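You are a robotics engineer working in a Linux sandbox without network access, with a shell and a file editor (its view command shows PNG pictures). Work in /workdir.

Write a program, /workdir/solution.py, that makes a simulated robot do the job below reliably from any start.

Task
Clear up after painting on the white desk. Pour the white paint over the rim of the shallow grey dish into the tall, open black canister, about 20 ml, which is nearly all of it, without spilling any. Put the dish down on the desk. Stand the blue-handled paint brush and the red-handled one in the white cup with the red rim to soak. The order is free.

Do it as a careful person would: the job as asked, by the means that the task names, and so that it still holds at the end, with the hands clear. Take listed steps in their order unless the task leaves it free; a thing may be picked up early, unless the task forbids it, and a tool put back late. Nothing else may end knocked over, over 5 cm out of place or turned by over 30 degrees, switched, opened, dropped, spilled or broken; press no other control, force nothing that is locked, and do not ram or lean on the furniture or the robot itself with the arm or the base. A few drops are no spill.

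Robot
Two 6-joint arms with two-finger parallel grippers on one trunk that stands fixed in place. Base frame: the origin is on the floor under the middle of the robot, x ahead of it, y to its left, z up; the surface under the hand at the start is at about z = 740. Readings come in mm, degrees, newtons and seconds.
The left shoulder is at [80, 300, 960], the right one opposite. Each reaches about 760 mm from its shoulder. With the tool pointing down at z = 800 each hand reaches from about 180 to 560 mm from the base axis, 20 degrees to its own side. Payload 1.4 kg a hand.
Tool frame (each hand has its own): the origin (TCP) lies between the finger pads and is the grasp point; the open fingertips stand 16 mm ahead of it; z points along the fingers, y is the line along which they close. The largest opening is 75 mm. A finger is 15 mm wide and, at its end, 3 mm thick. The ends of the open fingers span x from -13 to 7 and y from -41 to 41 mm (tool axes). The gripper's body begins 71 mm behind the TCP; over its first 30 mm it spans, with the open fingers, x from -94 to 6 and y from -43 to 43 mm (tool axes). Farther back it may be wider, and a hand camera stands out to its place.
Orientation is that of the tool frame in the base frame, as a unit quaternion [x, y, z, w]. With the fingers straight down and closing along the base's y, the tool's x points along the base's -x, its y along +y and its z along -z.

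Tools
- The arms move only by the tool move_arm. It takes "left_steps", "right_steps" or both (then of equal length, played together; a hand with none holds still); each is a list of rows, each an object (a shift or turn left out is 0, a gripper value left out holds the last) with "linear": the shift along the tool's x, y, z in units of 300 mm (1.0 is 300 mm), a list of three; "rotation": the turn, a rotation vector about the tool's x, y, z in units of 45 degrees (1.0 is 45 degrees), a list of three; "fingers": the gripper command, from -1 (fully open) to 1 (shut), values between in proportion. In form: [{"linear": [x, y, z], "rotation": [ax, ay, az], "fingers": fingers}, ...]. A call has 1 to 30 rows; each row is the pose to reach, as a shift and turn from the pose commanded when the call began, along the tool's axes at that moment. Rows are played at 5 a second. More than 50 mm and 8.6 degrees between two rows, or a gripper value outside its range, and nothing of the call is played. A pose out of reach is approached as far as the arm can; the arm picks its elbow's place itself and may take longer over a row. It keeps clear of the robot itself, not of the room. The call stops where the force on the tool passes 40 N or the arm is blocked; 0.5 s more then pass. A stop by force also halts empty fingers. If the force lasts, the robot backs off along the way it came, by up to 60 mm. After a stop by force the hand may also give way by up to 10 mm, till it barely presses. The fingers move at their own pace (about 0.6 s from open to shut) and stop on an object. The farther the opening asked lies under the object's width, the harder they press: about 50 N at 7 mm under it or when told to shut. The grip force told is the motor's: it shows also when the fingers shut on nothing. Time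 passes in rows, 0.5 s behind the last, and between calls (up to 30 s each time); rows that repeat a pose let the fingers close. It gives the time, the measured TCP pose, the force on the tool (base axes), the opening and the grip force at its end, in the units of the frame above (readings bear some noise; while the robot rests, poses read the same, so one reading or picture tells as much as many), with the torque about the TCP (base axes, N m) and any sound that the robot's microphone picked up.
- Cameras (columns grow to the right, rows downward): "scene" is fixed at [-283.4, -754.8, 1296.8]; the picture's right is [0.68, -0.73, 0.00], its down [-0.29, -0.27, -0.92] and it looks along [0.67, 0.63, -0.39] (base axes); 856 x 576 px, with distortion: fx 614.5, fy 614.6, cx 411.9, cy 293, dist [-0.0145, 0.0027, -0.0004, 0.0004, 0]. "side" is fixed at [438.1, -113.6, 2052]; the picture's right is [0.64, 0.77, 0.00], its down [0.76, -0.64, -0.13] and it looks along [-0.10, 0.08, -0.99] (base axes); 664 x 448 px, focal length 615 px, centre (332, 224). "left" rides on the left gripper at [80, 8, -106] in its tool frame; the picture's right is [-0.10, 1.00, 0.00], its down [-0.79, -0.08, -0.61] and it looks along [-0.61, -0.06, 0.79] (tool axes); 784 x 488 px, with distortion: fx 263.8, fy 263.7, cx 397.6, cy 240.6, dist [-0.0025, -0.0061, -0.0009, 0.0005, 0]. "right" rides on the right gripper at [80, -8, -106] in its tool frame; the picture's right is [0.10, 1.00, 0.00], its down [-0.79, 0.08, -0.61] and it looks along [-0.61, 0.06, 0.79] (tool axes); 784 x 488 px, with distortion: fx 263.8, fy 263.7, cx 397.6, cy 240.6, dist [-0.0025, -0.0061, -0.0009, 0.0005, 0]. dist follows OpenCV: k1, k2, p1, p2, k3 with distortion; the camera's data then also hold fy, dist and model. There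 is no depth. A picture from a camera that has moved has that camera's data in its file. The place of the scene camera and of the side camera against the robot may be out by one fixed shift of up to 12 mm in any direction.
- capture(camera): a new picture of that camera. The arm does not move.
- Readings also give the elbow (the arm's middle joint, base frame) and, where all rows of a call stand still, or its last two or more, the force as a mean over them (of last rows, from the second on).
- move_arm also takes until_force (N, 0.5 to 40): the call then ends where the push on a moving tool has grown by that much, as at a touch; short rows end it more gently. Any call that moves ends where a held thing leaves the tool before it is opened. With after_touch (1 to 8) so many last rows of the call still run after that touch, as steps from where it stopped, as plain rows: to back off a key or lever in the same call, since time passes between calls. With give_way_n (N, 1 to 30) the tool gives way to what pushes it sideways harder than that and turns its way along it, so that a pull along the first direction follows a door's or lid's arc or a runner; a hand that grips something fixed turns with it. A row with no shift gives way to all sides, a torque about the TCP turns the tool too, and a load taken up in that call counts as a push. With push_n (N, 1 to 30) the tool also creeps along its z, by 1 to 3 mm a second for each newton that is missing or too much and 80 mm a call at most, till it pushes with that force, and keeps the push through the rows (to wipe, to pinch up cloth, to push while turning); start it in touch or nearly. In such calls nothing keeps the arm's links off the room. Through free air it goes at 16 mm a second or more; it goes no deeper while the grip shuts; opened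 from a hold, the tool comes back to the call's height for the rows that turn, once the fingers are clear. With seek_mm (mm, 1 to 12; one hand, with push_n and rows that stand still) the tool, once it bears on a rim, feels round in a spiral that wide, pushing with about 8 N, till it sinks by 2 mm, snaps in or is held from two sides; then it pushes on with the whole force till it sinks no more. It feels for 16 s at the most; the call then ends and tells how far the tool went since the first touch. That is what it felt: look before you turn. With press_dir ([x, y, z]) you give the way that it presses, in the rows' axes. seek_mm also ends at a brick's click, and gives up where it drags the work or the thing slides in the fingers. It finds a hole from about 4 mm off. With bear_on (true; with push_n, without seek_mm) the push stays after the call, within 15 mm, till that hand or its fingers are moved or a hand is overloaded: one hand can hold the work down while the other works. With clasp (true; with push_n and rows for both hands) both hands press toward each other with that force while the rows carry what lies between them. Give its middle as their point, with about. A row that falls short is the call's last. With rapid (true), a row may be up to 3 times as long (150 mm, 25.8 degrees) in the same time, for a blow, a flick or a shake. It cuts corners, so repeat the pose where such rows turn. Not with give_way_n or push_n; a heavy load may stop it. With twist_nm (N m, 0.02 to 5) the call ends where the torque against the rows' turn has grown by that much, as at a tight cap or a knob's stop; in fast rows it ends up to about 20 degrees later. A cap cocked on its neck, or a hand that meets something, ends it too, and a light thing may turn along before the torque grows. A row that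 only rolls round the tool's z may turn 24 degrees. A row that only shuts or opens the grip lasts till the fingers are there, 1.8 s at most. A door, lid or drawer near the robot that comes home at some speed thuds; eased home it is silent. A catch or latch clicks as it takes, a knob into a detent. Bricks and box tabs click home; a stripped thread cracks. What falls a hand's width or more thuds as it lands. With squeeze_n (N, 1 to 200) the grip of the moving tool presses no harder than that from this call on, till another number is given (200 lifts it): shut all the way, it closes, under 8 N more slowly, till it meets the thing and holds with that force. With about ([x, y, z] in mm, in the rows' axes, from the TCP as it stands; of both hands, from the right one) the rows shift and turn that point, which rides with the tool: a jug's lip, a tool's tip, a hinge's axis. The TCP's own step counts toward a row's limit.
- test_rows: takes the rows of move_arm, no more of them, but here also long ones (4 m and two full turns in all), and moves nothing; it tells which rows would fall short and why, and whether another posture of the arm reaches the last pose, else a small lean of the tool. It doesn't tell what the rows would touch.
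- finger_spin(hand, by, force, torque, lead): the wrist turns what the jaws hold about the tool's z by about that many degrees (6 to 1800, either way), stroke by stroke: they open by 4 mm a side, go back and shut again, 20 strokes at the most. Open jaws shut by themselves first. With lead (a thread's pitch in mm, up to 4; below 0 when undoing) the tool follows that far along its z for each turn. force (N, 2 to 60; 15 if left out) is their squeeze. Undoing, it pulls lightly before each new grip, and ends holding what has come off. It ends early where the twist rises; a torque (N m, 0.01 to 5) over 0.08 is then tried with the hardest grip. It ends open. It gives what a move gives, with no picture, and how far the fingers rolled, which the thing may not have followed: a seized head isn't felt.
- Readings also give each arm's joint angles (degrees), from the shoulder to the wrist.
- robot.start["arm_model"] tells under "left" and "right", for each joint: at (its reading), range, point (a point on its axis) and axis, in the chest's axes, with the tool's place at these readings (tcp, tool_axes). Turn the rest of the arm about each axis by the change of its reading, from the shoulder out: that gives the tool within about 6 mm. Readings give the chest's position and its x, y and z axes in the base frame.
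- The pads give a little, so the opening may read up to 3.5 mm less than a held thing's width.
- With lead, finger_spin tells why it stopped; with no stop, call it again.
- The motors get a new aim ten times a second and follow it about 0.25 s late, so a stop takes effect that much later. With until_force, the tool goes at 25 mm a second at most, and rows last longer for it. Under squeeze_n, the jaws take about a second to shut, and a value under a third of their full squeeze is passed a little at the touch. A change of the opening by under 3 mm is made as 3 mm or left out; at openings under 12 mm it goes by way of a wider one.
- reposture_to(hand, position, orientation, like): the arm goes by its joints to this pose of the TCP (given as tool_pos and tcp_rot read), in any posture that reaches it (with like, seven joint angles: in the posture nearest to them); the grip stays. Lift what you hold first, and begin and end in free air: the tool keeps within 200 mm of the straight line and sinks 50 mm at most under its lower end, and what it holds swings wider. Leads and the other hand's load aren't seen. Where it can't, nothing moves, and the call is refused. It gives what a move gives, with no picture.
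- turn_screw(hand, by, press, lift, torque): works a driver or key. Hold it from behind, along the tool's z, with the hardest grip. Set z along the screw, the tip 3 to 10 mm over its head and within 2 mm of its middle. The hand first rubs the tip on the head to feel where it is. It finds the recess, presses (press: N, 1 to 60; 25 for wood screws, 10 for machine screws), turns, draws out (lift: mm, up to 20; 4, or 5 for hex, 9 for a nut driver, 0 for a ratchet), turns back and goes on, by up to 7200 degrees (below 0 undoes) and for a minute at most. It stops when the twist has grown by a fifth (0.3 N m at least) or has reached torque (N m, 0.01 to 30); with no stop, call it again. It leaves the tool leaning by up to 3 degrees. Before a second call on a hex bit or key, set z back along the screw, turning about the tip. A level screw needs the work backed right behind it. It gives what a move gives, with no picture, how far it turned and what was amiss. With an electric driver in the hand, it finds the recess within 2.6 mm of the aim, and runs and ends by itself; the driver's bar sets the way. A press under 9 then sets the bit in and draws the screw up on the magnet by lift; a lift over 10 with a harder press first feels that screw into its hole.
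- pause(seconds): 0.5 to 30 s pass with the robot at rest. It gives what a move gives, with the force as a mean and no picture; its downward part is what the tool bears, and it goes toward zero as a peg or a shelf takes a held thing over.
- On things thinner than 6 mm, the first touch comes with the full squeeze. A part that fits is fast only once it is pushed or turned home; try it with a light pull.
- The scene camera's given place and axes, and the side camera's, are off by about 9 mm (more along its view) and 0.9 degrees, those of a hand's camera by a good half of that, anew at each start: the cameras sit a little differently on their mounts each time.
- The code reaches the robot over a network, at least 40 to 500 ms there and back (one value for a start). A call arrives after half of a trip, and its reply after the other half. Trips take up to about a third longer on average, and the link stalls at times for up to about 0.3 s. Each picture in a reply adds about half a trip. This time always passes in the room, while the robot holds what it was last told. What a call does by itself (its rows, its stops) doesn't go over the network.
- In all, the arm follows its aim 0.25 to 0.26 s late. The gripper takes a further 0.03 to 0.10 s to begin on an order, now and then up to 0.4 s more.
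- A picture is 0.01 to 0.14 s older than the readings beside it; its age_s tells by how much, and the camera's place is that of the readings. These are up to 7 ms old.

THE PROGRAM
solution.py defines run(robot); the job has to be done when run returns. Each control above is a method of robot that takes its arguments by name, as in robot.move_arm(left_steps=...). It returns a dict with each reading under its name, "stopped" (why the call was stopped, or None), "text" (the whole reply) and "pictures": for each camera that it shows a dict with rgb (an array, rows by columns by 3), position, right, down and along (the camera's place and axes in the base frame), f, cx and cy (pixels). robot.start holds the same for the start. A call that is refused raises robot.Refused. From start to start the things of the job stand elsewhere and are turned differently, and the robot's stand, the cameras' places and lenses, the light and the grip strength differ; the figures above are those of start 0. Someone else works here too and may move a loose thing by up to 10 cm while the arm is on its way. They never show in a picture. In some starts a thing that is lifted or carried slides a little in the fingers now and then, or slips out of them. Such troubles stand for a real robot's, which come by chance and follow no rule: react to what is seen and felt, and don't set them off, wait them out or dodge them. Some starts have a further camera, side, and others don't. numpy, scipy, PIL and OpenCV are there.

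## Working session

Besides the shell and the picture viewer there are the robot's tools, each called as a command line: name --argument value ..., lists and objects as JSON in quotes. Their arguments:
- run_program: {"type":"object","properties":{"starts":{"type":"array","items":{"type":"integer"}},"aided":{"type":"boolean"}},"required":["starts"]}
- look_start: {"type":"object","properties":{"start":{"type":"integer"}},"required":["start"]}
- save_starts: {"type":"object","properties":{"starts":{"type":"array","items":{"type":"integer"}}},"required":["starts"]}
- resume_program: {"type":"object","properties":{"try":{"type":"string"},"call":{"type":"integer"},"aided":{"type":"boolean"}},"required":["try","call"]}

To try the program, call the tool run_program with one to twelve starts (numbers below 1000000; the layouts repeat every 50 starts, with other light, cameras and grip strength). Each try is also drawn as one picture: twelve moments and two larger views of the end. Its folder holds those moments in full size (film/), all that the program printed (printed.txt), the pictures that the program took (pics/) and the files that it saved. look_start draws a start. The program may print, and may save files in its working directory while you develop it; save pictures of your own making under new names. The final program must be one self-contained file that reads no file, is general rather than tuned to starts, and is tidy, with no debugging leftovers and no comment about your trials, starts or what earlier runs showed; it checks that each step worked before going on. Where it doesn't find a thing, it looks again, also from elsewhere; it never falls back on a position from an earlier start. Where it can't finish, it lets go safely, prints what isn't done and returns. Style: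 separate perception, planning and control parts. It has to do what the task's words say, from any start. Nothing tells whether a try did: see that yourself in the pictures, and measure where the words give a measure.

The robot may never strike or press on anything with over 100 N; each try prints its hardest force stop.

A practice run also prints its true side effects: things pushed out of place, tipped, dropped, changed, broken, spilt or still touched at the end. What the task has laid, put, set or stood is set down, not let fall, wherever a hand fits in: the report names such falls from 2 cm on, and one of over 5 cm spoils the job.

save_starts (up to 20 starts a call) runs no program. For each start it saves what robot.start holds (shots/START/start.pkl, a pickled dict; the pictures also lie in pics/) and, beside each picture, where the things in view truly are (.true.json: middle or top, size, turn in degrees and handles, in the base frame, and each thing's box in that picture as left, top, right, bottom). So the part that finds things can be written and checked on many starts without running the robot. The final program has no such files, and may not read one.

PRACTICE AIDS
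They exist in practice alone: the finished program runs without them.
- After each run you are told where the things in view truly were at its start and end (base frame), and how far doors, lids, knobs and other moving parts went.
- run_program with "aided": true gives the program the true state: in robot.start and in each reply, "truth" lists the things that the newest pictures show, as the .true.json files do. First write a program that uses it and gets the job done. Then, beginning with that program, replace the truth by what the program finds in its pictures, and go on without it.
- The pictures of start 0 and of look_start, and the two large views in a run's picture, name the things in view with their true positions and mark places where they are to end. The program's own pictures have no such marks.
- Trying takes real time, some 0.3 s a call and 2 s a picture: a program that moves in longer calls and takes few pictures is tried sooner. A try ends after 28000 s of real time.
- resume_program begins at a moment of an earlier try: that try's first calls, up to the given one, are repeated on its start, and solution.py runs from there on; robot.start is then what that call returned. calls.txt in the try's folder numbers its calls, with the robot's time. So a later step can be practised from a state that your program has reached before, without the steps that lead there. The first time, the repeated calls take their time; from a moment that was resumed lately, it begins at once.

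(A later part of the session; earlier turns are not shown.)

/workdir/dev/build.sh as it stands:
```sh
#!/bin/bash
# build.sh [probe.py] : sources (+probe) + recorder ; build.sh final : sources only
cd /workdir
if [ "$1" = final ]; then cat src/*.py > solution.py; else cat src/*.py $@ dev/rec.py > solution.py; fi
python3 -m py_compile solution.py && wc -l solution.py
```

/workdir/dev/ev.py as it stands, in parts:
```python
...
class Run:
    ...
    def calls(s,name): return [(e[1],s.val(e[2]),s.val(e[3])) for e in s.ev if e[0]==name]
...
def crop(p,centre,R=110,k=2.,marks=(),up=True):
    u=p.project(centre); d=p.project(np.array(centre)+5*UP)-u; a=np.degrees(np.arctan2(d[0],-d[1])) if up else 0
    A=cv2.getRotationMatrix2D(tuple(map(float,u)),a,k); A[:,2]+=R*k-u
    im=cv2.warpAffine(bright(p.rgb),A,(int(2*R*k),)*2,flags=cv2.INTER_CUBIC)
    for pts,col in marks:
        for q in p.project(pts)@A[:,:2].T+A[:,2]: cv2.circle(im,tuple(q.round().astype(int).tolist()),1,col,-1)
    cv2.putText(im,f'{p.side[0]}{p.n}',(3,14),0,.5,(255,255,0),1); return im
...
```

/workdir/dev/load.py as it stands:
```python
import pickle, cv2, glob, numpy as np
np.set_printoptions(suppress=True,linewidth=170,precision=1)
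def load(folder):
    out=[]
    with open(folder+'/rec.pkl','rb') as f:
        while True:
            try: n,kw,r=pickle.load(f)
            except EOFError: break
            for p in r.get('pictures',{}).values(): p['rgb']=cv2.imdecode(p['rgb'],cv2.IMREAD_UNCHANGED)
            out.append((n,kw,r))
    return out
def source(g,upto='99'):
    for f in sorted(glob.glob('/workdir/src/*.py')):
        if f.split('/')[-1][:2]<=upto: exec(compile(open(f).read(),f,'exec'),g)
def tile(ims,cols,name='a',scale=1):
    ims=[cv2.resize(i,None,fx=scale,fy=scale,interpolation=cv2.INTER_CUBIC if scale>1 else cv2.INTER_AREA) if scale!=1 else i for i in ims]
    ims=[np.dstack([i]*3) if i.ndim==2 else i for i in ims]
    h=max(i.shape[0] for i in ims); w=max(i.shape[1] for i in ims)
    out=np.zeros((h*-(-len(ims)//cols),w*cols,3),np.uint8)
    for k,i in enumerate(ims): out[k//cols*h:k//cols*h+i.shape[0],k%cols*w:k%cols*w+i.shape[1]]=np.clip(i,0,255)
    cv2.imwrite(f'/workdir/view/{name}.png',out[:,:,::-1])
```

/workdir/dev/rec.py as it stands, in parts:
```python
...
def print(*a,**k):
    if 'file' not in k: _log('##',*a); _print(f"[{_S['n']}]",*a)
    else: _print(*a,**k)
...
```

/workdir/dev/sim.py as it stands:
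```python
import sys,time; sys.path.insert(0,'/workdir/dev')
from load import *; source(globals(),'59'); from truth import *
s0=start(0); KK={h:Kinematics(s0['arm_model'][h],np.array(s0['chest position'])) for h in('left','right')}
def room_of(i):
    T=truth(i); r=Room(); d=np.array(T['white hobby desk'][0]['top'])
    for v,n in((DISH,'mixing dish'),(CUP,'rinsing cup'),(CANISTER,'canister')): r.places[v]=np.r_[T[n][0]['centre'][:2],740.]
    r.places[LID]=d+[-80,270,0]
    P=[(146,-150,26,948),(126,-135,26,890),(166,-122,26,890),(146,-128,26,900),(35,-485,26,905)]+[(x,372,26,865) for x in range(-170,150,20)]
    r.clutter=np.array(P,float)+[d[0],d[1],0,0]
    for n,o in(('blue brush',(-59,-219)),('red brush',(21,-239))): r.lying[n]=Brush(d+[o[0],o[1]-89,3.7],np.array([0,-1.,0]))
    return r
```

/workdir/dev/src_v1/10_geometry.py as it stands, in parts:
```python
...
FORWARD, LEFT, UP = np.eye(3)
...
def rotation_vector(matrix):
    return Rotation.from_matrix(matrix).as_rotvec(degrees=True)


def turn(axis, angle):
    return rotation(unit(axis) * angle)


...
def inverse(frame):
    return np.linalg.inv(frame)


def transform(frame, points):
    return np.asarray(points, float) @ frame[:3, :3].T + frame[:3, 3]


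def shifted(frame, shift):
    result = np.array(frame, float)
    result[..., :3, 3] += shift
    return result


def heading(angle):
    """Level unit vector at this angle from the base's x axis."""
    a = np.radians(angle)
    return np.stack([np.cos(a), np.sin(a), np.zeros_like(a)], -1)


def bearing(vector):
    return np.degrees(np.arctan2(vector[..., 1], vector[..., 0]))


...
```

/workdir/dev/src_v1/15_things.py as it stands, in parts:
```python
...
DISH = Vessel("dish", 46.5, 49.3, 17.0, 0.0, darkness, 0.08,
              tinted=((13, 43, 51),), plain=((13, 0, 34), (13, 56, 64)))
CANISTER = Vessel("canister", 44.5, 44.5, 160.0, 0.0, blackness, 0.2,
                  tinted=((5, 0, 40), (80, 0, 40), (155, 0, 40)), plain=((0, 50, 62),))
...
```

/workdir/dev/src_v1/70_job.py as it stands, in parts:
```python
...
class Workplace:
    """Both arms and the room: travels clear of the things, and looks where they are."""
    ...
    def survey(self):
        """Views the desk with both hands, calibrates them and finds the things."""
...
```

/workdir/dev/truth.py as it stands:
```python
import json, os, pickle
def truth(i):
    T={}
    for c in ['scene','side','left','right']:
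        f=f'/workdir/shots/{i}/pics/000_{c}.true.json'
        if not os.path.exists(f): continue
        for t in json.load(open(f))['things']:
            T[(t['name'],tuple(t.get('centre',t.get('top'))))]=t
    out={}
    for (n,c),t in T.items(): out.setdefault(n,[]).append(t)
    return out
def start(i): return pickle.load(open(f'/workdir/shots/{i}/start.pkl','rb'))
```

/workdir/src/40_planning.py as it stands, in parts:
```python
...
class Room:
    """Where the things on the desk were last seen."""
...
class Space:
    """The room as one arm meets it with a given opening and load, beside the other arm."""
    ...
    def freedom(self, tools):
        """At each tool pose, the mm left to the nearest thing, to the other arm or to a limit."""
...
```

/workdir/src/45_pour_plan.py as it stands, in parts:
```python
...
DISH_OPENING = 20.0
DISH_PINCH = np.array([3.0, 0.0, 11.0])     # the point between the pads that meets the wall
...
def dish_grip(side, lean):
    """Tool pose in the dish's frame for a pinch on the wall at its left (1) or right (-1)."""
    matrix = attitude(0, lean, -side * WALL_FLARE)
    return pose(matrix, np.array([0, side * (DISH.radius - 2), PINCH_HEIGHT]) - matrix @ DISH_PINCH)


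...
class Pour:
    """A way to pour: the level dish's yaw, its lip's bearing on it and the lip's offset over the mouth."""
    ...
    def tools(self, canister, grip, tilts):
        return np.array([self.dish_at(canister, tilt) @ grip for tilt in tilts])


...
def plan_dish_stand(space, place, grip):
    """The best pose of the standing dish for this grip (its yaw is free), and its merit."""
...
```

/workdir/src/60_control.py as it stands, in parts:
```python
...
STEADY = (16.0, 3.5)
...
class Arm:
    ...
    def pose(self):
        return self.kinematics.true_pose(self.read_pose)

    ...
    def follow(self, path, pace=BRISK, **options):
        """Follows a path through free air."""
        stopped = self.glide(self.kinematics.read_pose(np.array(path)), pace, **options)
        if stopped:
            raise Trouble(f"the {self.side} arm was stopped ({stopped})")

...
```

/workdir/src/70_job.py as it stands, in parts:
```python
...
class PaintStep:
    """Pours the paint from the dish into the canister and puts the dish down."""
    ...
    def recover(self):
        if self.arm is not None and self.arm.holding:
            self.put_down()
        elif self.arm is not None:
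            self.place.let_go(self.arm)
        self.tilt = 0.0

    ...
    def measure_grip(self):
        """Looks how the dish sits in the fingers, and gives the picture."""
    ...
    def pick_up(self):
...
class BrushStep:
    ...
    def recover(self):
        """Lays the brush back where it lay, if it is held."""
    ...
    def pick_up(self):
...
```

run_program --starts '[10,12,18,49]'

```text
start 10: the program ran to its end; ended at 354 s after 170 calls; force stops 0; side effects: none; picture: runs/015_start10/film.png
truly, at the start (base frame, mm): mixing dish middle [407.0, 19.0, 748.0], turned 155.0 degrees; canister middle [581.0, 245.0, 820.0], turned -161.0 degrees; white hobby desk top [510.0, 50.0, 740.0], turned -180.0 degrees; paint brush middle [451.0, -169.0, 743.0], turned 180.0 degrees; rinsing cup middle [592.0, 121.0, 783.0], turned 142.0 degrees; paint brush middle [531.0, -189.0, 743.0], turned -180.0 degrees; canister lid middle [430.0, 320.0, 751.0], turned -180.0 degrees; paper sheet middle [450.0, 508.0, 862.0], its own corners [[631.0, 525.0, 862.0], [374.0, 673.0, 861.0], [269.0, 491.0, 859.0], [526.0, 344.0, 851.0]], 100% lying open; soda bottle middle [545.0, -465.0, 852.0], turned -165.0 degrees; lid middle [545.0, -465.0, 959.0], turned -165.0 degrees; bag clip middle [587.0, -340.0, 749.0], turned 165.0 degrees; bag clip jaw middle [585.0, -352.0, 749.0], turned to -0.0 degrees (shut 0.0, open 32.0); shoe box lid middle [504.0, 524.0, 861.0], turned to -0.0 degrees (shut 0.0, open 125.0); shoe box middle [504.0, 524.0, 799.0], turned -180.0 degrees; paper note middle [664.0, -287.0, 741.0], its own corners [[707.0, -242.0, 740.0], [608.0, -259.0, 740.0], [621.0, -333.0, 740.0], [720.0, -315.0, 740.0]], 100% lying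 open; model tower middle [670.0, -400.0, 759.0], turned -180.0 degrees
truly, at the end (base frame, mm): mixing dish middle [406.0, 17.0, 748.0], turned 152.0 degrees; canister middle [581.0, 245.0, 820.0], turned -161.0 degrees; white hobby desk top [510.0, 50.0, 740.0], turned -180.0 degrees; paint brush middle [610.0, 138.0, 817.0], turned 49.0 degrees; rinsing cup middle [592.0, 121.0, 783.0], turned 143.0 degrees; paint brush middle [615.0, 132.0, 818.0], turned 90.0 degrees; lid middle [545.0, -465.0, 959.0], turned -165.0 degrees; paper sheet middle [450.0, 508.0, 862.0], its own corners [[631.0, 525.0, 862.0], [374.0, 673.0, 861.0], [269.0, 491.0, 859.0], [526.0, 344.0, 851.0]], 100% lying open; canister lid middle [430.0, 320.0, 751.0], turned -180.0 degrees; shoe box lid middle [504.0, 524.0, 861.0], turned to -0.0 degrees (shut 0.0, open 125.0); soda bottle middle [545.0, -465.0, 852.0], turned -165.0 degrees; shoe box middle [504.0, 524.0, 799.0], turned -180.0 degrees; bag clip jaw middle [585.0, -352.0, 749.0], turned to -0.0 degrees (shut 0.0, open 32.0); bag clip middle [587.0, -340.0, 749.0], turned 165.0 degrees; glue cap middle [656.0, -100.0, 928.0], turned -162.0 degrees; printer nozzle heat knob middle [628.0, -535.0, 791.0], turned to 0.0 degrees (shut 0.0, open 280.0)
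truly, parts that move: bag clip jaw turns from 0 (shut) to 32 (open) degrees: -0 at the start, -0 to -0 on the way, -0 at the end; shoe box lid turns from 0 (shut) to 125 (open) degrees: -0 at the start, -0 to -0 on the way, -0 at the end; printer nozzle heat knob turns from 0 (shut) to 280 (open) degrees: 0 at the start, 0 to 0 on the way, 0 at the end; printer power switch turns from 0 (shut) to 44 (open) degrees: -0 at the start, -0 to -0 on the way, -0 at the end
calls 170 t 353.4 cpu 35

start 12: the program ran to its end; ended at 509 s after 245 calls; force stops 0; side effects: none; picture: runs/015_start12/film.png
truly, at the start (base frame, mm): mixing dish middle [491.0, 10.0, 748.0], turned 93.0 degrees; canister middle [545.0, 193.0, 820.0], turned 94.0 degrees; white hobby desk top [510.0, -50.0, 740.0], turned -180.0 degrees; paint brush middle [451.0, -269.0, 743.0], turned 180.0 degrees; rinsing cup middle [612.0, 59.0, 783.0], turned 78.0 degrees; paint brush middle [531.0, -289.0, 743.0], turned -180.0 degrees; paper sheet middle [450.0, 408.0, 862.0], its own corners [[631.0, 425.0, 862.0], [374.0, 573.0, 861.0], [269.0, 391.0, 859.0], [526.0, 244.0, 851.0]], 100% lying open; canister lid middle [430.0, 220.0, 751.0], turned -180.0 degrees; shoe box lid middle [504.0, 424.0, 861.0], turned to -0.0 degrees (shut 0.0, open 125.0); shoe box middle [504.0, 424.0, 799.0], turned -180.0 degrees; bag clip middle [587.0, -440.0, 749.0], turned 165.0 degrees; bag clip jaw middle [585.0, -452.0, 749.0], turned to -0.0 degrees (shut 0.0, open 32.0); glue cap middle [656.0, -200.0, 928.0], turned -162.0 degrees; glue bottle middle [656.0, -200.0, 826.0], turned -162.0 degrees; soda bottle middle [545.0, -565.0, 852.0], turned -165.0 degrees; lid middle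 [545.0, -565.0, 959.0], turned -165.0 degrees
truly, at the end (base frame, mm): mixing dish middle [490.0, 8.0, 748.0], turned 105.0 degrees; canister middle [545.0, 193.0, 820.0], turned 94.0 degrees; white hobby desk top [510.0, -50.0, 740.0], turned -180.0 degrees; paint brush middle [617.0, 84.0, 817.0], turned 129.0 degrees; rinsing cup middle [612.0, 59.0, 783.0], turned 78.0 degrees; paint brush middle [603.0, -287.0, 744.0], turned 2.0 degrees; paper sheet middle [450.0, 408.0, 862.0], its own corners [[631.0, 425.0, 862.0], [374.0, 573.0, 861.0], [269.0, 391.0, 859.0], [526.0, 244.0, 851.0]], 100% lying open; shoe box lid middle [504.0, 424.0, 861.0], turned to -0.0 degrees (shut 0.0, open 125.0); canister lid middle [430.0, 220.0, 751.0], turned -180.0 degrees; shoe box middle [504.0, 424.0, 799.0], turned -180.0 degrees; lid middle [545.0, -565.0, 959.0], turned -165.0 degrees; glue cap middle [656.0, -200.0, 928.0], turned -162.0 degrees; soda bottle middle [545.0, -565.0, 852.0], turned -165.0 degrees; bag clip middle [587.0, -440.0, 749.0], turned 165.0 degrees; bag clip jaw middle [585.0, -452.0, 749.0], turned to -0.0 degrees (shut 0.0, open 32.0); glue bottle middle [656.0, -200.0, 826.0], turned -162.0 degrees
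truly, parts that move: shoe box lid turns from 0 (shut) to 125 (open) degrees: -0 at the start, -0 to -0 on the way, -0 at the end; bag clip jaw turns from 0 (shut) to 32 (open) degrees: -0 at the start, -0 to -0 on the way, -0 at the end
[143] attempt failed: Trouble('the fingers missed the red brush')
[165] attempt failed: Trouble('the fingers missed the red brush')
[189] attempt failed: Trouble('the fingers missed the red brush')
[212] attempt failed: Trouble('the fingers missed the red brush')
[234] attempt failed: Trouble('the fingers missed the red brush')
[245] attempt failed: Trouble('no hand reaches both the red brush and the cup')
[245] Not done: standing the red brush in the cup (no hand reaches both the red brush and the cup).
calls 245 t 508.6 cpu 45

start 18: the program ran to its end; ended at 332 s after 177 calls; force stops 0; side effects: none; picture: runs/015_start18/film.png
truly, at the start (base frame, mm): mixing dish middle [409.0, 105.0, 748.0], turned -23.0 degrees; canister middle [656.0, 166.0, 820.0], turned -174.0 degrees; white hobby desk top [510.0, 0.0, 740.0], turned -180.0 degrees; paint brush middle [451.0, -219.0, 743.0], turned 180.0 degrees; rinsing cup middle [606.0, -32.0, 783.0], turned -158.0 degrees; paint brush middle [531.0, -239.0, 743.0], turned -180.0 degrees; canister lid middle [430.0, 270.0, 751.0], turned -180.0 degrees; paper sheet middle [450.0, 458.0, 862.0], its own corners [[631.0, 475.0, 862.0], [374.0, 623.0, 861.0], [269.0, 441.0, 859.0], [526.0, 294.0, 851.0]], 100% lying open; shoe box lid middle [504.0, 474.0, 861.0], turned to -0.0 degrees (shut 0.0, open 125.0); shoe box middle [504.0, 474.0, 799.0], turned -180.0 degrees; bag clip middle [587.0, -390.0, 749.0], turned 165.0 degrees; bag clip jaw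 middle [585.0, -402.0, 749.0], turned to -0.0 degrees (shut 0.0, open 32.0); soda bottle middle [545.0, -515.0, 852.0], turned -165.0 degrees; lid middle [545.0, -515.0, 959.0], turned -165.0 degrees; glue cap middle [656.0, -150.0, 928.0], turned -162.0 degrees; paper note middle [664.0, -337.0, 741.0], its own corners [[707.0, -292.0, 740.0], [608.0, -309.0, 740.0], [621.0, -383.0, 740.0], [720.0, -365.0, 740.0]], 100% lying open
truly, at the end (base frame, mm): mixing dish middle [391.0, 103.0, 748.0], turned -57.0 degrees; canister middle [656.0, 166.0, 820.0], turned -174.0 degrees; white hobby desk top [510.0, 0.0, 740.0], turned -180.0 degrees; paint brush middle [629.0, -24.0, 817.0], turned -104.0 degrees; rinsing cup middle [606.0, -32.0, 783.0], turned -158.0 degrees; paint brush middle [623.0, -13.0, 818.0], turned 175.0 degrees; paper sheet middle [450.0, 458.0, 862.0], its own corners [[631.0, 475.0, 862.0], [374.0, 623.0, 861.0], [269.0, 441.0, 859.0], [526.0, 294.0, 851.0]], 100% lying open; shoe box lid middle [504.0, 474.0, 861.0], turned to -0.0 degrees (shut 0.0, open 125.0); lid middle [545.0, -515.0, 959.0], turned -165.0 degrees; canister lid middle [430.0, 270.0, 751.0], turned -180.0 degrees; shoe box middle [504.0, 474.0, 799.0], turned -180.0 degrees; soda bottle middle [545.0, -515.0, 852.0], turned -165.0 degrees; bag clip middle [587.0, -390.0, 749.0], turned 165.0 degrees; bag clip jaw middle [585.0, -402.0, 749.0], turned to -0.0 degrees (shut 0.0, open 32.0); glue cap middle [656.0, -150.0, 928.0], turned -162.0 degrees; glue bottle middle [656.0, -150.0, 826.0], turned -162.0 degrees
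truly, parts that move: shoe box lid turns from 0 (shut) to 125 (open) degrees: -0 at the start, -0 to -0 on the way, -0 at the end; bag clip jaw turns from 0 (shut) to 32 (open) degrees: -0 at the start, -0 to -0 on the way, -0 at the end; printer nozzle heat knob turns from 0 (shut) to 280 (open) degrees: 0 at the start, 0 to 0 on the way, 0 at the end
[48] attempt failed: Trouble('the dish has slid towards the fingertips')
calls 177 t 332.3 cpu 40

start 49: the program ran to its end; ended at 634 s after 300 calls; force stops 0; side effects: none; picture: runs/015_start49/film.png
truly, at the start (base frame, mm): mixing dish middle [536.0, 11.0, 748.0], turned 169.0 degrees; canister middle [705.0, 112.0, 820.0], turned 99.0 degrees; white hobby desk top [560.0, -50.0, 740.0], turned -180.0 degrees; paint brush middle [501.0, -269.0, 743.0], turned 180.0 degrees; rinsing cup middle [704.0, -75.0, 783.0], turned -22.0 degrees; paint brush middle [581.0, -289.0, 743.0], turned -180.0 degrees; paper sheet middle [500.0, 408.0, 862.0], its own corners [[681.0, 425.0, 862.0], [424.0, 573.0, 861.0], [319.0, 391.0, 859.0], [576.0, 244.0, 851.0]], 100% lying open; canister lid middle [480.0, 220.0, 751.0], turned -180.0 degrees; shoe box lid middle [554.0, 424.0, 861.0], turned to -0.0 degrees (shut 0.0, open 125.0); shoe box middle [554.0, 424.0, 799.0], turned -180.0 degrees; bag clip middle [637.0, -440.0, 749.0], turned 165.0 degrees; bag clip jaw middle [635.0, -452.0, 749.0], turned to -0.0 degrees (shut 0.0, open 32.0); glue cap middle [706.0, -200.0, 928.0], turned -162.0 degrees; soda bottle middle [595.0, -565.0, 852.0], turned -165.0 degrees; glue bottle middle [706.0, -200.0, 826.0], turned -162.0 degrees; lid middle [595.0, -565.0, 959.0], turned -165.0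 degrees
truly, at the end (base frame, mm): mixing dish middle [491.0, 25.0, 748.0], turned 99.0 degrees; canister middle [705.0, 112.0, 820.0], turned 99.0 degrees; white hobby desk top [560.0, -50.0, 740.0], turned -180.0 degrees; paint brush middle [708.0, -51.0, 817.0], turned 135.0 degrees; rinsing cup middle [704.0, -75.0, 783.0], turned -22.0 degrees; paint brush middle [678.0, -308.0, 743.0], turned -85.0 degrees; paper sheet middle [500.0, 408.0, 862.0], its own corners [[681.0, 425.0, 862.0], [424.0, 573.0, 861.0], [319.0, 391.0, 859.0], [576.0, 244.0, 851.0]], 100% lying open; shoe box lid middle [554.0, 424.0, 861.0], turned to -0.0 degrees (shut 0.0, open 125.0); canister lid middle [480.0, 220.0, 751.0], turned -180.0 degrees; shoe box middle [554.0, 424.0, 799.0], turned -180.0 degrees; lid middle [595.0, -565.0, 959.0], turned -165.0 degrees; soda bottle middle [595.0, -565.0, 852.0], turned -165.0 degrees; glue cap middle [706.0, -200.0, 928.0], turned -162.0 degrees; bag clip middle [637.0, -440.0, 749.0], turned 165.0 degrees; bag clip jaw middle [635.0, -452.0, 749.0], turned to -0.0 degrees (shut 0.0, open 32.0); glue bottle middle [706.0, -200.0, 826.0], turned -162.0 degrees
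truly, parts that move: shoe box lid turns from 0 (shut) to 125 (open) degrees: -0 at the start, -0 to -0 on the way, -0 at the end; bag clip jaw turns from 0 (shut) to 32 (open) degrees: -0 at the start, -0 to -0 on the way, -0 at the end
[56] attempt failed: Trouble('the dish has slid towards the fingertips')
[77] attempt failed: Trouble('the dish has slid towards the fingertips')
[93] attempt failed: Trouble('the left arm was stopped (stopped in row 8 (left hand): the held thing left the tool; the commanded p
[114] attempt failed: Trouble('the dish has slid towards the fingertips')
[134] attempt failed: Trouble('the dish has slid towards the fingertips')
[161] attempt failed: Trouble('the dish has slid towards the fingertips')
[214] attempt failed: Trouble('the fingers missed the red brush')
[238] attempt failed: Trouble('the fingers missed the red brush')
[264] attempt failed: Trouble('the fingers missed the red brush')
[288] attempt failed: Trouble('the fingers missed the red brush')
[300] attempt failed: Trouble('no hand reaches both the red brush and the cup')
[300] attempt failed: Trouble('no hand reaches both the red brush and the cup')
[300] Not done: pouring the paint and putting the dish down (the dish has slid towards the fingertips).
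[300] Not done: standing the red brush in the cup (no hand reaches both the red brush and the cup).
calls 300 t 634.0 cpu 66
```

```bash
cd /workdir && rm -f view/*.png; grep -E "fingers right 0|plan_brush_pick|find_brush red" runs/015_start12/log.txt | grep -v "\-1[0-9][0-9]\.[0-9][0-9]\]" | cut -c1-150 | head -24; echo; grep -E "fingers right 0|plan_brush_pick" runs/015_start49/log.txt | cut -c1-150 | head -12; cd dev; cat t16.py; cat > u8.py <<'E'
from ev import *
r=Run(sys.argv[1])
for n,a,g in r.calls('find_held_dish')[:int(sys.argv[2])]:
    def d(g):
        if g is None: return 'None'
        p=transform(g,DISH_PINCH); return f'r{np.hypot(*p[:2]):.1f} h{p[2]:.1f}'
    print(n,d(a[1]),'->',d(g),'' if g is None else rotation_vector(g[:3,:3].T@a[1][:3,:3]).round(),'z',round(a[0].tool[2,3]),'w',a[0].opening)
E
python3 u8.py 015_start49 16
```

```text
[36 66s] find_brush redness [P4,P6,P8,P10] -> B([ 534.  -383.   743.7] [   2. -100.   -0.]) 
[98 195s] plan_brush_pick -> [T([ 451.  -241.3  755.7] [ 124. -122.    9.]),12.00] 
[112 227s] fingers right 0 -> 5.2 55.9 at [ 452.7 -234.4  754.2] lead [-0.7 -0.2 -6.2]
[129 259s] plan_brush_pick -> [T([ 527.  -260.   754.9] [-113.  126.  -31.]),-269.53] 
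[129 259s] plan_brush_pick -> [T([ 528.5 -260.4  755.5] [-125.  124.  -22.]),8.00] 
[135 273s] find_brush redness [P135] -> B([ 534.4 -379.   743.7] [   1. -100.   -0.]) 
[143 288s] fingers right 0 -> 0.0 41.3 at [ 529.5 -257.7  752.8] lead [-4.5 -0.2 -9.1]
[153 308s] find_brush redness [P149,P151,P153] -> B([ 536.9 -384.   743.7] [-13. -99.  -0.]) 
[154 313s] plan_brush_pick -> [T([ 549.  -261.8  754.9] [-110.  129.  -31.]),-299.48] 
[154 313s] plan_brush_pick -> [T([ 549.  -262.6  755.2] [-123.  117.  -27.]),1.22] 
[159 323s] find_brush redness [P159] -> B([ 535.8 -373.4  743.7] [-15. -99.  -0.]) 
[165 335s] fingers right 0 -> 0.0 42.9 at [ 555.7 -251.2  756.6] lead [ -5.7  -1.4 -14.1]
[175 356s] find_brush redness [P171,P173,P175] -> B([ 551.9 -382.9  743.7] [  -5. -100.   -0.]) 
[176 361s] plan_brush_pick -> [T([ 553.4 -260.2  754.9] [-115.  123.  -31.]),-302.60] 
[176 361s] plan_brush_pick -> [T([ 553.5 -261.   755.2] [-128.  111.  -26.]),1.22] 
[181 371s] find_brush redness [P181] -> B([ 551.6 -375.7  743.7] [  -6. -100.   -0.]) 
[189 385s] fingers right 0 -> 0.0 42.8 at [ 557.3 -253.1  755.9] lead [ -4.4  -0.5 -12.9]
[199 406s] find_brush redness [P195,P197,P199] -> B([ 552.3 -382.8  743.7] [  -6. -100.   -0.]) 
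[200 411s] plan_brush_pick -> [T([ 555.3 -260.1  754.9] [-114.  124.  -31.]),-304.80] 
[200 411s] plan_brush_pick -> [T([ 555.  -260.6  754.9] [-120.  117.  -30.]),-0.69] 
[205 421s] find_brush redness [P205] -> B([ 551.  -375.7  743.7] [  -7. -100.   -0.]) 
[212 434s] fingers right 0 -> 0.0 42.8 at [ 559.  -252.8  754.9] lead [ -5.1  -1.  -12.2]
[222 454s] find_brush redness [P218,P220,P222] -> B([ 578.8 -384.   743.7] [  -0. -100.   -0.]) 
[223 459s] plan_brush_pick -> [T([ 575.  -260.9  754.9] [-111.  127.  -31.]),-332.04] 

[170 352s] plan_brush_pick -> [T([ 498.9 -238.   754.9] [-113.  126.  -31.]),-186.68] 
[170 352s] plan_brush_pick -> [T([ 502.9 -238.3  755.7] [ 125. -122.    9.]),12.00] 
[182 380s] fingers right 0 -> 5.0 52.6 at [ 506.5 -230.7  753.9] lead [-4.5  0.3 -6.9]
[200 415s] plan_brush_pick -> [T([ 578.8 -257.   754.9] [-113.  125.  -31.]),-317.39] 
[200 415s] plan_brush_pick -> [T([ 580.9 -257.4  755.6] [-127.  125.  -19.]),9.56] 
[214 445s] fingers right 0 -> 0.0 39.3 at [ 583.6 -255.1  755.3] lead [ -6.9  -0.9 -12.3]
[225 471s] plan_brush_pick -> [T([ 610.7 -261.3  754.9] [-112.  126.  -31.]),-368.67] 
[225 471s] plan_brush_pick -> [T([ 610.7 -262.1  755.2] [-126.  114.  -27.]),-4.11] 
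[238 496s] fingers right 0 -> 0.0 39.4 at [ 616.8 -254.7  754.8] lead [ -6.5   0.9 -14. ]
[251 527s] plan_brush_pick -> [T([ 657.3 -274.4  754.9] [-117.  120.  -30.]),-450.97] 
[251 527s] plan_brush_pick -> [T([ 656.6 -276.4  754.9] [-137.   91.  -26.]),-18.11] 
[264 553s] fingers right 0 -> 0.0 39.6 at [ 657.4 -270.8  752.6] lead [ -4.6   0.9 -13.4]
from ev import *
ims=[]
for f in sorted(glob.glob('/workdir/runs/'+sys.argv[1]+'*')):
    r=Run(f.split('/')[-1]); M=[(i,kw,x) for i,(n,kw,x) in enumerate(r.L) if n=='move_arm' and 'right_steps' in kw]
    for j,(i,kw,x) in enumerate(M):
        if kw['right_steps'][0].get('fingers')==1:
            k=r.pic([n for n in r.looks if n<i and r.looks[n][2]=='right'][-1]).kinematics
            Ts=[k.true_pose(pose(Rotation.from_quat(y['right_tcp_rot']).as_matrix(),y['right_tool_pos'])) for y in(M[j-1][2],x)]
            print(f[-8:],i,'z',[round(transform(T,[-3,0,15])[2]-740,1) for T in Ts],'d',Ts[1][:3,3]-Ts[0][:3,3],'w',x['right_width'],'skew',round(bearing(Ts[0][:3,0])+90),'bank',round(np.degrees(np.arcsin(Ts[0][2,1]))))
    for n,a,b in r.calls('find_held_brush')[:1]:
        T=a[2]; ims.append(crop(a[1],transform(T,BRUSH_PINCH),25,7,[(transform(T,corners((-3,6.5),(0,),(15,0))),(0,255,0))]))
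tile(ims[:4],4)
50 r46.8 h10.0 -> r47.1 h10.4 [2. 0. 1.] z 774 w 3.6
52 r47.1 h10.4 -> r47.4 h10.3 [1. 1. 6.] z 861 w 3.4
54 r47.4 h10.3 -> r48.7 h11.4 [-3. -1. -3.] z 947 w 3.4
56 r48.7 h11.4 -> r47.0 h14.5 [-8.  6. -1.] z 948 w 3.4
60 r47.0 h14.5 -> r47.3 h17.5 [-0.  2. -2.] z 789 w 3.3
75 r47.4 h10.6 -> r47.7 h11.5 [2. 1. 6.] z 775 w 2.5
77 r47.7 h11.5 -> r46.5 h17.7 [-7.  8. -2.] z 861 w 2.5
79 r46.5 h17.7 -> r45.7 h19.5 [-6. -1. -0.] z 791 w 1.8
108 r47.5 h12.1 -> r47.8 h12.4 [ 1. -0.  0.] z 779 w 3.3
110 r47.8 h12.4 -> r48.9 h12.8 [ 0.  0. -1.] z 869 w 3.3
112 r48.9 h12.8 -> r48.5 h12.3 [-1. -0.  1.] z 952 w 3.1
114 r48.5 h12.3 -> r47.4 h16.5 [-6.  8. -0.] z 953 w 3.1
118 r47.4 h16.5 -> r46.5 h19.2 [-5.  2. -3.] z 792 w 3.1
134 r46.7 h13.2 -> r46.1 h17.8 [-13.   7.  -1.] z 781 w 1.9
136 r46.1 h17.8 -> r45.9 h17.8 [-6. -1. -2.] z 793 w 1.9
153 r46.6 h13.1 -> r46.6 h12.1 [-3. -1.  4.] z 779 w 1.8
```

```bash
cd /workdir/dev; sed -i '/for n,a,b in r.calls/,$d' t16.py; python3 t16.py 015_ | grep -v "start49 2[3-9]\|start12 2"; python3 t16.py 014_start1[1357]; python3 - <<'E'
from truth import truth
T=truth(12); print(T['glue bottle'],T['paint brush'])
E
cat > p7.py <<'E'


def run(robot):
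    global plan_dish_pick
    place = Workplace(robot); place.survey(); step = PaintStep(place); room=place.room
    step.check_hold = step.measure_grip
    def d(g): return f'{transform(g,DISH_PINCH)[2]:.1f}'
    for lean, side in CFG:
        def plan_dish_pick(k, room):
            g = dish_grip(side, lean); stand, m = plan_dish_stand(Space(k, room, DISH_OPENING, without=(DISH,)), room.places[DISH], g)
            return m - 40*(k.base[1] < 0), g, stand
        out = []
        try:
            step.pick_up(); g0 = step.grip; arm = step.arm; out.append(d(g0))
            base = arm.pose @ inverse(g0); base = pose(turn(UP, bearing(base[:3,0])), base[:3,3])
            for off in [(0,0,30),(-60,0,30),(-60,50,5),(0,50,30),(0,0,5),(-60,0,30),(0,0,5)]:
                arm.follow([shifted(base, off) @ step.grip], STEADY); step.measure_grip(); out.append(d(step.grip))
            out.append(str(rotation_vector(step.grip[:3,:3].T@g0[:3,:3]).round())); out.append(f'w{arm.opening}')
        except Trouble as e: out.append(str(e)[:50])
        print(lean, side, *out)
        step.recover()
CFG = [(50,1),(30,1),(45,1),(38,1),(50,-1)]
E
cd .. && dev/build.sh dev/p7.py
```

```text
_start10 117 z [np.float64(0.1), np.float64(-0.5)] d [-4.3 -1.4 -0.5] w 5.0 skew 1 bank -1
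_start10 149 z [np.float64(-0.5), np.float64(-0.6)] d [-0.3  0.5 -0.1] w 5.0 skew 1 bank -3
_start12 112 z [np.float64(-0.8), np.float64(-1.3)] d [-2.7 -0.3 -0.5] w 5.2 skew 1 bank -1
_start12 143 z [np.float64(1.0), np.float64(-2.1)] d [-3.2 -1.5 -3.1] w 0.0 skew 0 bank -13
_start12 165 z [np.float64(1.9), np.float64(2.2)] d [3.9 2.  0.2] w 0.0 skew 1 bank -18
_start12 189 z [np.float64(1.8), np.float64(1.6)] d [ 2.8  0.5 -0.3] w 0.0 skew 7 bank -18
_start18 128 z [np.float64(-2.2), np.float64(-2.1)] d [-0.1  0.1  0.1] w 5.0 skew 1 bank 0
_start18 156 z [np.float64(-1.5), np.float64(-1.0)] d [0.9 0.1 0.6] w 4.8 skew 7 bank -6
_start49 182 z [np.float64(-1.5), np.float64(-1.5)] d [-0.3  0.1 -0. ] w 5.0 skew 1 bank 0
_start49 214 z [np.float64(0.4), np.float64(0.5)] d [-0.4 -0.4  0.1] w 0.0 skew 0 bank -9
_start11 105 z [np.float64(-0.9), np.float64(-0.8)] d [-4.3 -2.   0. ] w 5.1 skew 1 bank -1
_start11 137 z [np.float64(-1.2), np.float64(-1.5)] d [-1.6 -0.8 -0.3] w 5.1 skew 1 bank 0
_start13 111 z [np.float64(0.4), np.float64(-0.0)] d [-4.4 -1.4 -0.4] w 5.2 skew 1 bank 0
_start13 142 z [np.float64(0.3), np.float64(-0.4)] d [ 0.1 -0.3 -0.7] w 5.2 skew 7 bank -3
_start15 109 z [np.float64(-0.5), np.float64(-0.7)] d [-5.1 -1.2 -0.1] w 5.1 skew 1 bank 0
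_start15 141 z [np.float64(-1.4), np.float64(-1.9)] d [-3.5 -1.1 -0.5] w 5.1 skew 1 bank -3
_start17 107 z [np.float64(-2.0), np.float64(-2.4)] d [-1.8 -0.  -0.3] w 5.3 skew 1 bank 0
_start17 139 z [np.float64(-1.6), np.float64(-0.8)] d [-1.4  0.6  0.8] w 4.6 skew 1 bank -4
[{'name': 'glue bottle', 'centre': [656.0, -200.0, 826.0], 'size': [80.0, 42.0, 172.0], 'yaw': -162.0, 'tilt': 0, 'foot_top_z': [740.0, 912.0], 'box': [432, 300, 474, 391]}] [{'name': 'paint brush', 'centre': [451.0, -269.0, 743.0], 'size': [7.0, 8.0, 178.0], 'yaw': 180.0, 'tilt': 89, 'foot_top_z': [737.0, 750.0], 'box': [337, 187, 508, 205]}, {'name': 'paint brush', 'centre': [531.0, -289.0, 743.0], 'size': [7.0, 8.0, 178.0], 'yaw': -180.0, 'tilt': 89, 'foot_top_z': [737.0, 750.0], 'box': [331, 244, 469, 258]}]
1895 solution.py
```

run_program --starts '[49,99]'

```text
start 49: the program ran to its end; ended at 365 s after 205 calls; force stops 0; side effects: none; picture: runs/016_start49/film.png
truly, at the start (base frame, mm): mixing dish middle [536.0, 11.0, 748.0], turned 169.0 degrees; canister middle [705.0, 112.0, 820.0], turned 99.0 degrees; white hobby desk top [560.0, -50.0, 740.0], turned -180.0 degrees; paint brush middle [501.0, -269.0, 743.0], turned 180.0 degrees; rinsing cup middle [704.0, -75.0, 783.0], turned -22.0 degrees; paint brush middle [581.0, -289.0, 743.0], turned -180.0 degrees; paper sheet middle [500.0, 408.0, 862.0], its own corners [[681.0, 425.0, 862.0], [424.0, 573.0, 861.0], [319.0, 391.0, 859.0], [576.0, 244.0, 851.0]], 100% lying open; canister lid middle [480.0, 220.0, 751.0], turned -180.0 degrees; shoe box lid middle [554.0, 424.0, 861.0], turned to -0.0 degrees (shut 0.0, open 125.0); shoe box middle [554.0, 424.0, 799.0], turned -180.0 degrees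; bag clip middle [637.0, -440.0, 749.0], turned 165.0 degrees; bag clip jaw middle [635.0, -452.0, 749.0], turned to -0.0 degrees (shut 0.0, open 32.0); glue cap middle [706.0, -200.0, 928.0], turned -162.0 degrees; soda bottle middle [595.0, -565.0, 852.0], turned -165.0 degrees; glue bottle middle [706.0, -200.0, 826.0], turned -162.0 degrees; lid middle [595.0, -565.0, 959.0], turned -165.0 degrees
truly, at the end (base frame, mm): mixing dish middle [514.0, 7.0, 748.0], turned 147.0 degrees; canister middle [705.0, 112.0, 820.0], turned 99.0 degrees; white hobby desk top [560.0, -50.0, 740.0], turned -180.0 degrees; paint brush middle [501.0, -269.0, 743.0], turned 180.0 degrees; rinsing cup middle [704.0, -75.0, 783.0], turned -22.0 degrees; paint brush middle [581.0, -289.0, 743.0], turned -180.0 degrees; canister lid middle [486.0, 225.0, 751.0], turned -178.0 degrees; glue bottle middle [706.0, -200.0, 826.0], turned -162.0 degrees; glue cap middle [706.0, -200.0, 928.0], turned -162.0 degrees; lid middle [595.0, -565.0, 959.0], turned -165.0 degrees; soda bottle middle [595.0, -565.0, 852.0], turned -165.0 degrees; bag clip middle [637.0, -440.0, 749.0], turned 165.0 degrees; bag clip jaw middle [635.0, -452.0, 749.0], turned to -0.0 degrees (shut 0.0, open 32.0); paper sheet middle [500.0, 408.0, 862.0], its own corners [[681.0, 425.0, 862.0], [424.0, 573.0, 861.0], [319.0, 391.0, 859.0], [576.0, 244.0, 851.0]], 100% lying open; paint brush middle [905.0, -101.0, 747.0], turned 179.0 degrees; paper note middle [714.0, -387.0, 741.0], its own corners [[757.0, -342.0, 740.0], [658.0, -359.0, 740.0], [671.0, -433.0, 740.0], [770.0, -415.0, 740.0]], 100% lying open
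truly, parts that move: shoe box lid turns from 0 (shut) to 125 (open) degrees: -0 at the start, -0 to -0 on the way, -0 at the end; bag clip jaw turns from 0 (shut) to 32 (open) degrees: -0 at the start, -0 to -0 on the way, -0 at the end
[65] 50 1 10.9 14.3 14.8 17.7 17.7 17.9 18.0 18.5 [-12.   9.  -4.] w3.4
[97] 30 1 10.9 10.2 11.8 12.4 12.6 11.9 12.0 12.1 [-3. -1. -1.] w2.5
[133] 45 1 11.2 11.8 11.4 12.2 12.3 12.5 12.8 13.0 [-0. -0. -1.] w1.8
[165] 38 1 10.9 11.1 10.4 11.1 11.1 10.8 11.1 12.4 [-2.  1.  3.] w1.9
[198] 50 -1 9.8 10.0 10.3 10.3 10.7 11.5 10.7 10.9 [-1. -1.  1.] w1.9
calls 205 t 365.1 cpu 43

start 99: the program ran to its end; ended at 337 s after 213 calls; force stops 0; side effects: none; picture: runs/016_start99/film.png
truly, at the start (base frame, mm): mixing dish middle [536.0, 11.0, 748.0], turned 169.0 degrees; canister middle [705.0, 112.0, 820.0], turned 99.0 degrees; white hobby desk top [560.0, -50.0, 740.0], turned -180.0 degrees; paint brush middle [501.0, -269.0, 743.0], turned 180.0 degrees; rinsing cup middle [704.0, -75.0, 783.0], turned -22.0 degrees; paint brush middle [581.0, -289.0, 743.0], turned -180.0 degrees; paper sheet middle [500.0, 408.0, 862.0], its own corners [[681.0, 425.0, 862.0], [424.0, 573.0, 861.0], [319.0, 391.0, 859.0], [576.0, 244.0, 851.0]], 100% lying open; canister lid middle [480.0, 220.0, 751.0], turned -180.0 degrees; shoe box lid middle [554.0, 424.0, 861.0], turned to -0.0 degrees (shut 0.0, open 125.0); shoe box middle [554.0, 424.0, 799.0], turned -180.0 degrees; bag clip middle [637.0, -440.0, 749.0], turned 165.0 degrees; bag clip jaw middle [635.0, -452.0, 749.0], turned to -0.0 degrees (shut 0.0, open 32.0); glue cap middle [706.0, -200.0, 928.0], turned -162.0 degrees; glue bottle middle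 [706.0, -200.0, 826.0], turned -162.0 degrees; soda bottle middle [595.0, -565.0, 852.0], turned -165.0 degrees; lid middle [595.0, -565.0, 959.0], turned -165.0 degrees
truly, at the end (base frame, mm): mixing dish middle [530.0, -1.0, 748.0], turned 158.0 degrees; canister middle [705.0, 112.0, 820.0], turned 99.0 degrees; white hobby desk top [560.0, -50.0, 740.0], turned -180.0 degrees; paint brush middle [501.0, -269.0, 743.0], turned 180.0 degrees; rinsing cup middle [704.0, -75.0, 783.0], turned -22.0 degrees; paint brush middle [581.0, -289.0, 743.0], turned -180.0 degrees; canister lid middle [480.0, 220.0, 751.0], turned -180.0 degrees; glue bottle middle [706.0, -200.0, 826.0], turned -162.0 degrees; glue cap middle [706.0, -200.0, 928.0], turned -162.0 degrees; lid middle [595.0, -565.0, 959.0], turned -165.0 degrees; soda bottle middle [595.0, -565.0, 852.0], turned -165.0 degrees; bag clip middle [637.0, -440.0, 749.0], turned 165.0 degrees; bag clip jaw middle [635.0, -452.0, 749.0], turned to -0.0 degrees (shut 0.0, open 32.0); paint brush middle [905.0, -101.0, 747.0], turned 179.0 degrees; paper note middle [714.0, -387.0, 741.0], its own corners [[757.0, -342.0, 740.0], [658.0, -359.0, 740.0], [671.0, -433.0, 740.0], [770.0, -415.0, 740.0]], 100% lying open; paper sheet middle [500.0, 408.0, 862.0], its own corners [[681.0, 425.0, 862.0], [424.0, 573.0, 861.0], [319.0, 391.0, 859.0], [576.0, 244.0, 851.0]], 100% lying open
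truly, parts that move: shoe box lid turns from 0 (shut) to 125 (open) degrees: -0 at the start, -0 to -0 on the way, -0 at the end; bag clip jaw turns from 0 (shut) to 32 (open) degrees: -0 at the start, -0 to -0 on the way, -0 at the end
[66] 50 1 9.9 10.4 9.7 10.6 9.5 10.6 9.4 9.9 [-2. -0.  0.] w3.9
[102] 30 1 8.4 8.4 8.4 8.4 8.5 8.2 8.3 8.1 [-0.  0.  3.] w3.7
[136] 45 1 10.6 10.7 10.7 10.2 10.6 10.5 10.0 11.2 [-3. -0. -1.] w3.5
[170] 38 1 7.6 7.4 7.5 7.3 5.7 6.1 7.0 6.2 [-1.  0.  1.] w2.3
[206] 50 -1 10.4 11.2 10.5 10.6 10.7 11.0 11.3 10.9 [ 2. -1.  1.] w3.5
calls 213 t 336.8 cpu 44
```

```bash
cd /workdir; sed -i 's/^CFG = .*/CFG = [(30,1),(50,1),(45,1),(50,1),(38,1),(50,1)]/' dev/p7.py && dev/build.sh dev/p7.py
```

```text
1895 solution.py
```

run_program --starts '[49]'

```text
start 49: the program ran to its end; ended at 447 s after 245 calls; force stops 0; side effects: canister/cap was pushed out of place; picture: runs/017_start49/film.png
truly, at the start (base frame, mm): mixing dish middle [536.0, 11.0, 748.0], turned 169.0 degrees; canister middle [705.0, 112.0, 820.0], turned 99.0 degrees; white hobby desk top [560.0, -50.0, 740.0], turned -180.0 degrees; paint brush middle [501.0, -269.0, 743.0], turned 180.0 degrees; rinsing cup middle [704.0, -75.0, 783.0], turned -22.0 degrees; paint brush middle [581.0, -289.0, 743.0], turned -180.0 degrees; paper sheet middle [500.0, 408.0, 862.0], its own corners [[681.0, 425.0, 862.0], [424.0, 573.0, 861.0], [319.0, 391.0, 859.0], [576.0, 244.0, 851.0]], 100% lying open; canister lid middle [480.0, 220.0, 751.0], turned -180.0 degrees; shoe box lid middle [554.0, 424.0, 861.0], turned to -0.0 degrees (shut 0.0, open 125.0); shoe box middle [554.0, 424.0, 799.0], turned -180.0 degrees; bag clip middle [637.0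, -440.0, 749.0], turned 165.0 degrees; bag clip jaw middle [635.0, -452.0, 749.0], turned to -0.0 degrees (shut 0.0, open 32.0); glue cap middle [706.0, -200.0, 928.0], turned -162.0 degrees; soda bottle middle [595.0, -565.0, 852.0], turned -165.0 degrees; glue bottle middle [706.0, -200.0, 826.0], turned -162.0 degrees; lid middle [595.0, -565.0, 959.0], turned -165.0 degrees
truly, at the end (base frame, mm): mixing dish middle [586.0, 11.0, 748.0], turned 128.0 degrees; canister middle [705.0, 112.0, 820.0], turned 99.0 degrees; white hobby desk top [560.0, -50.0, 740.0], turned -180.0 degrees; paint brush middle [501.0, -269.0, 743.0], turned 180.0 degrees; rinsing cup middle [704.0, -75.0, 783.0], turned -22.0 degrees; paint brush middle [581.0, -289.0, 743.0], turned -180.0 degrees; canister lid middle [478.0, 224.0, 751.0], turned -144.0 degrees; glue bottle middle [706.0, -200.0, 826.0], turned -162.0 degrees; glue cap middle [706.0, -200.0, 928.0], turned -162.0 degrees; paint brush middle [909.0, 119.0, 747.0], turned -179.0 degrees; lid middle [595.0, -565.0, 959.0], turned -165.0 degrees; paint brush middle [905.0, -101.0, 747.0], turned 179.0 degrees; paper sheet middle [500.0, 408.0, 862.0], its own corners [[681.0, 425.0, 862.0], [424.0, 573.0, 861.0], [319.0, 391.0, 859.0], [576.0, 244.0, 851.0]], 100% lying open; shoe box lid middle [554.0, 424.0, 861.0], turned to -0.0 degrees (shut 0.0, open 125.0); shoe box middle [554.0, 424.0, 799.0], turned -180.0 degrees; paint pot middle [976.0, 48.0, 822.0], turned -180.0 degrees
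truly, parts that move: shoe box lid turns from 0 (shut) to 125 (open) degrees: -0 at the start, -0 to -0 on the way, -0 at the end; bag clip jaw turns from 0 (shut) to 32 (open) degrees: -0 at the start, -0 to -0 on the way, -0 at the end
[65] 30 1 6.5 6.7 6.5 6.5 6.3 6.2 6.5 6.3 [-1. -0.  1.] w3.9
[98] 50 1 11.6 11.4 12.0 11.8 12.0 12.0 12.1 11.9 [1. 1. 6.] w3.4
[132] 45 1 9.8 10.7 10.3 10.0 9.5 9.6 9.8 10.8 [1. 2. 8.] w3.0
[166] 50 1 13.2 13.1 13.9 13.6 13.4 14.6 19.7 21.0 [-7.  9. -0.] w1.8
[203] 38 1 9.9 10.4 10.9 12.1 13.2 12.2 11.5 11.1 [-1. -0. -0.] w2.5
[236] 50 1 11.5 11.6 16.5 16.9 16.8 17.6 15.8 17.2 [-16.   7.  -5.] w3.4
calls 245 t 447.2 cpu 55
```

```bash
cd /workdir/dev; cat > u6.py <<'E'
from sim import *
k=KK['left']; r=Room()
for lean in (30,38,42):
  row=[]
  for t0 in (0,10,16):
      best=0; bw=None
      for side in (1,-1):
        g=dish_grip(side,lean); opp=bearing(-transform(g,DISH_PINCH))
        ways=[Pour(-15+yaw,opp+lip,np.zeros(3)) for yaw in range(-90,91,10) for lip in range(-60,61,10)]
        T0=np.array([w.tools(np.zeros(3),g,np.linspace(t0,65,5)) for w in ways])
        for d in range(560,800,4):
            c=np.r_[k.base[:2]+d*heading(-15)[:2],740]; r.places[CANISTER]=c
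            f=Space(k,r,3.).freedom(shifted(T0,c)).min(1)
            if f.max()<6: break
            if d>best: best=d; bw=(side,ways[f.argmax()].yaw+15,round(ways[f.argmax()].lip-opp))
      row.append(f'{best}{bw}')
  print(lean,*row)
E
time python3 u6.py; rm -f ../view/*.png; cat t11.py; cat > u9.py <<'E'
from ev import *
r=Run(sys.argv[1]); C=r.calls('find_held_dish'); ims=[]
for n,a,g in C:
    fr=a[0].tool@inverse(g); tilt=np.degrees(np.arccos(fr[2,2]))
    if tilt>14:
        im=crop(a[0],transform(fr,[0,0,10.]),R=130,k=1.45); cv2.putText(im,f'{tilt:.0f}',(60,14),0,.5,(255,255,0),1); ims.append(im)
tile(ims[:8],4)
E
python3 u9.py 015_start10
```

```text
30 600(1, 40, -40) 604(1, 40, -40) 612(1, 40, -60)
38 636(1, 40, -40) 636(1, 40, -40) 648(1, 30, -60)
42 652(1, 30, -30) 656(1, 30, -30) 664(1, 30, -60)
from ev import *
r=Run(sys.argv[1]); ims=[]
D=r.calls('find_held_dish')
for n,a,g in D[-11:-1]:
    p=a[0]; F=p.tool@inverse(g if g is not None else a[1]); ims.append(crop(p,transform(F,8*UP),100,1.55))
W=[n for n in r.looks if r.looks[n][2]=='right' and D[2][0]<n<D[-1][0]]
for n in W[2:7]:
    p=r.pic(n); c=[x for x in r.calls('find_vessel') if x[0]==n][0][2]; ims.append(crop(p,c+175*UP,100,1.55,[(c+CANISTER.ring(160,24),(0,255,0))]))
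tile(ims,5)
real	0m4.223s
user	0m3.945s
sys	0m0.277s
```

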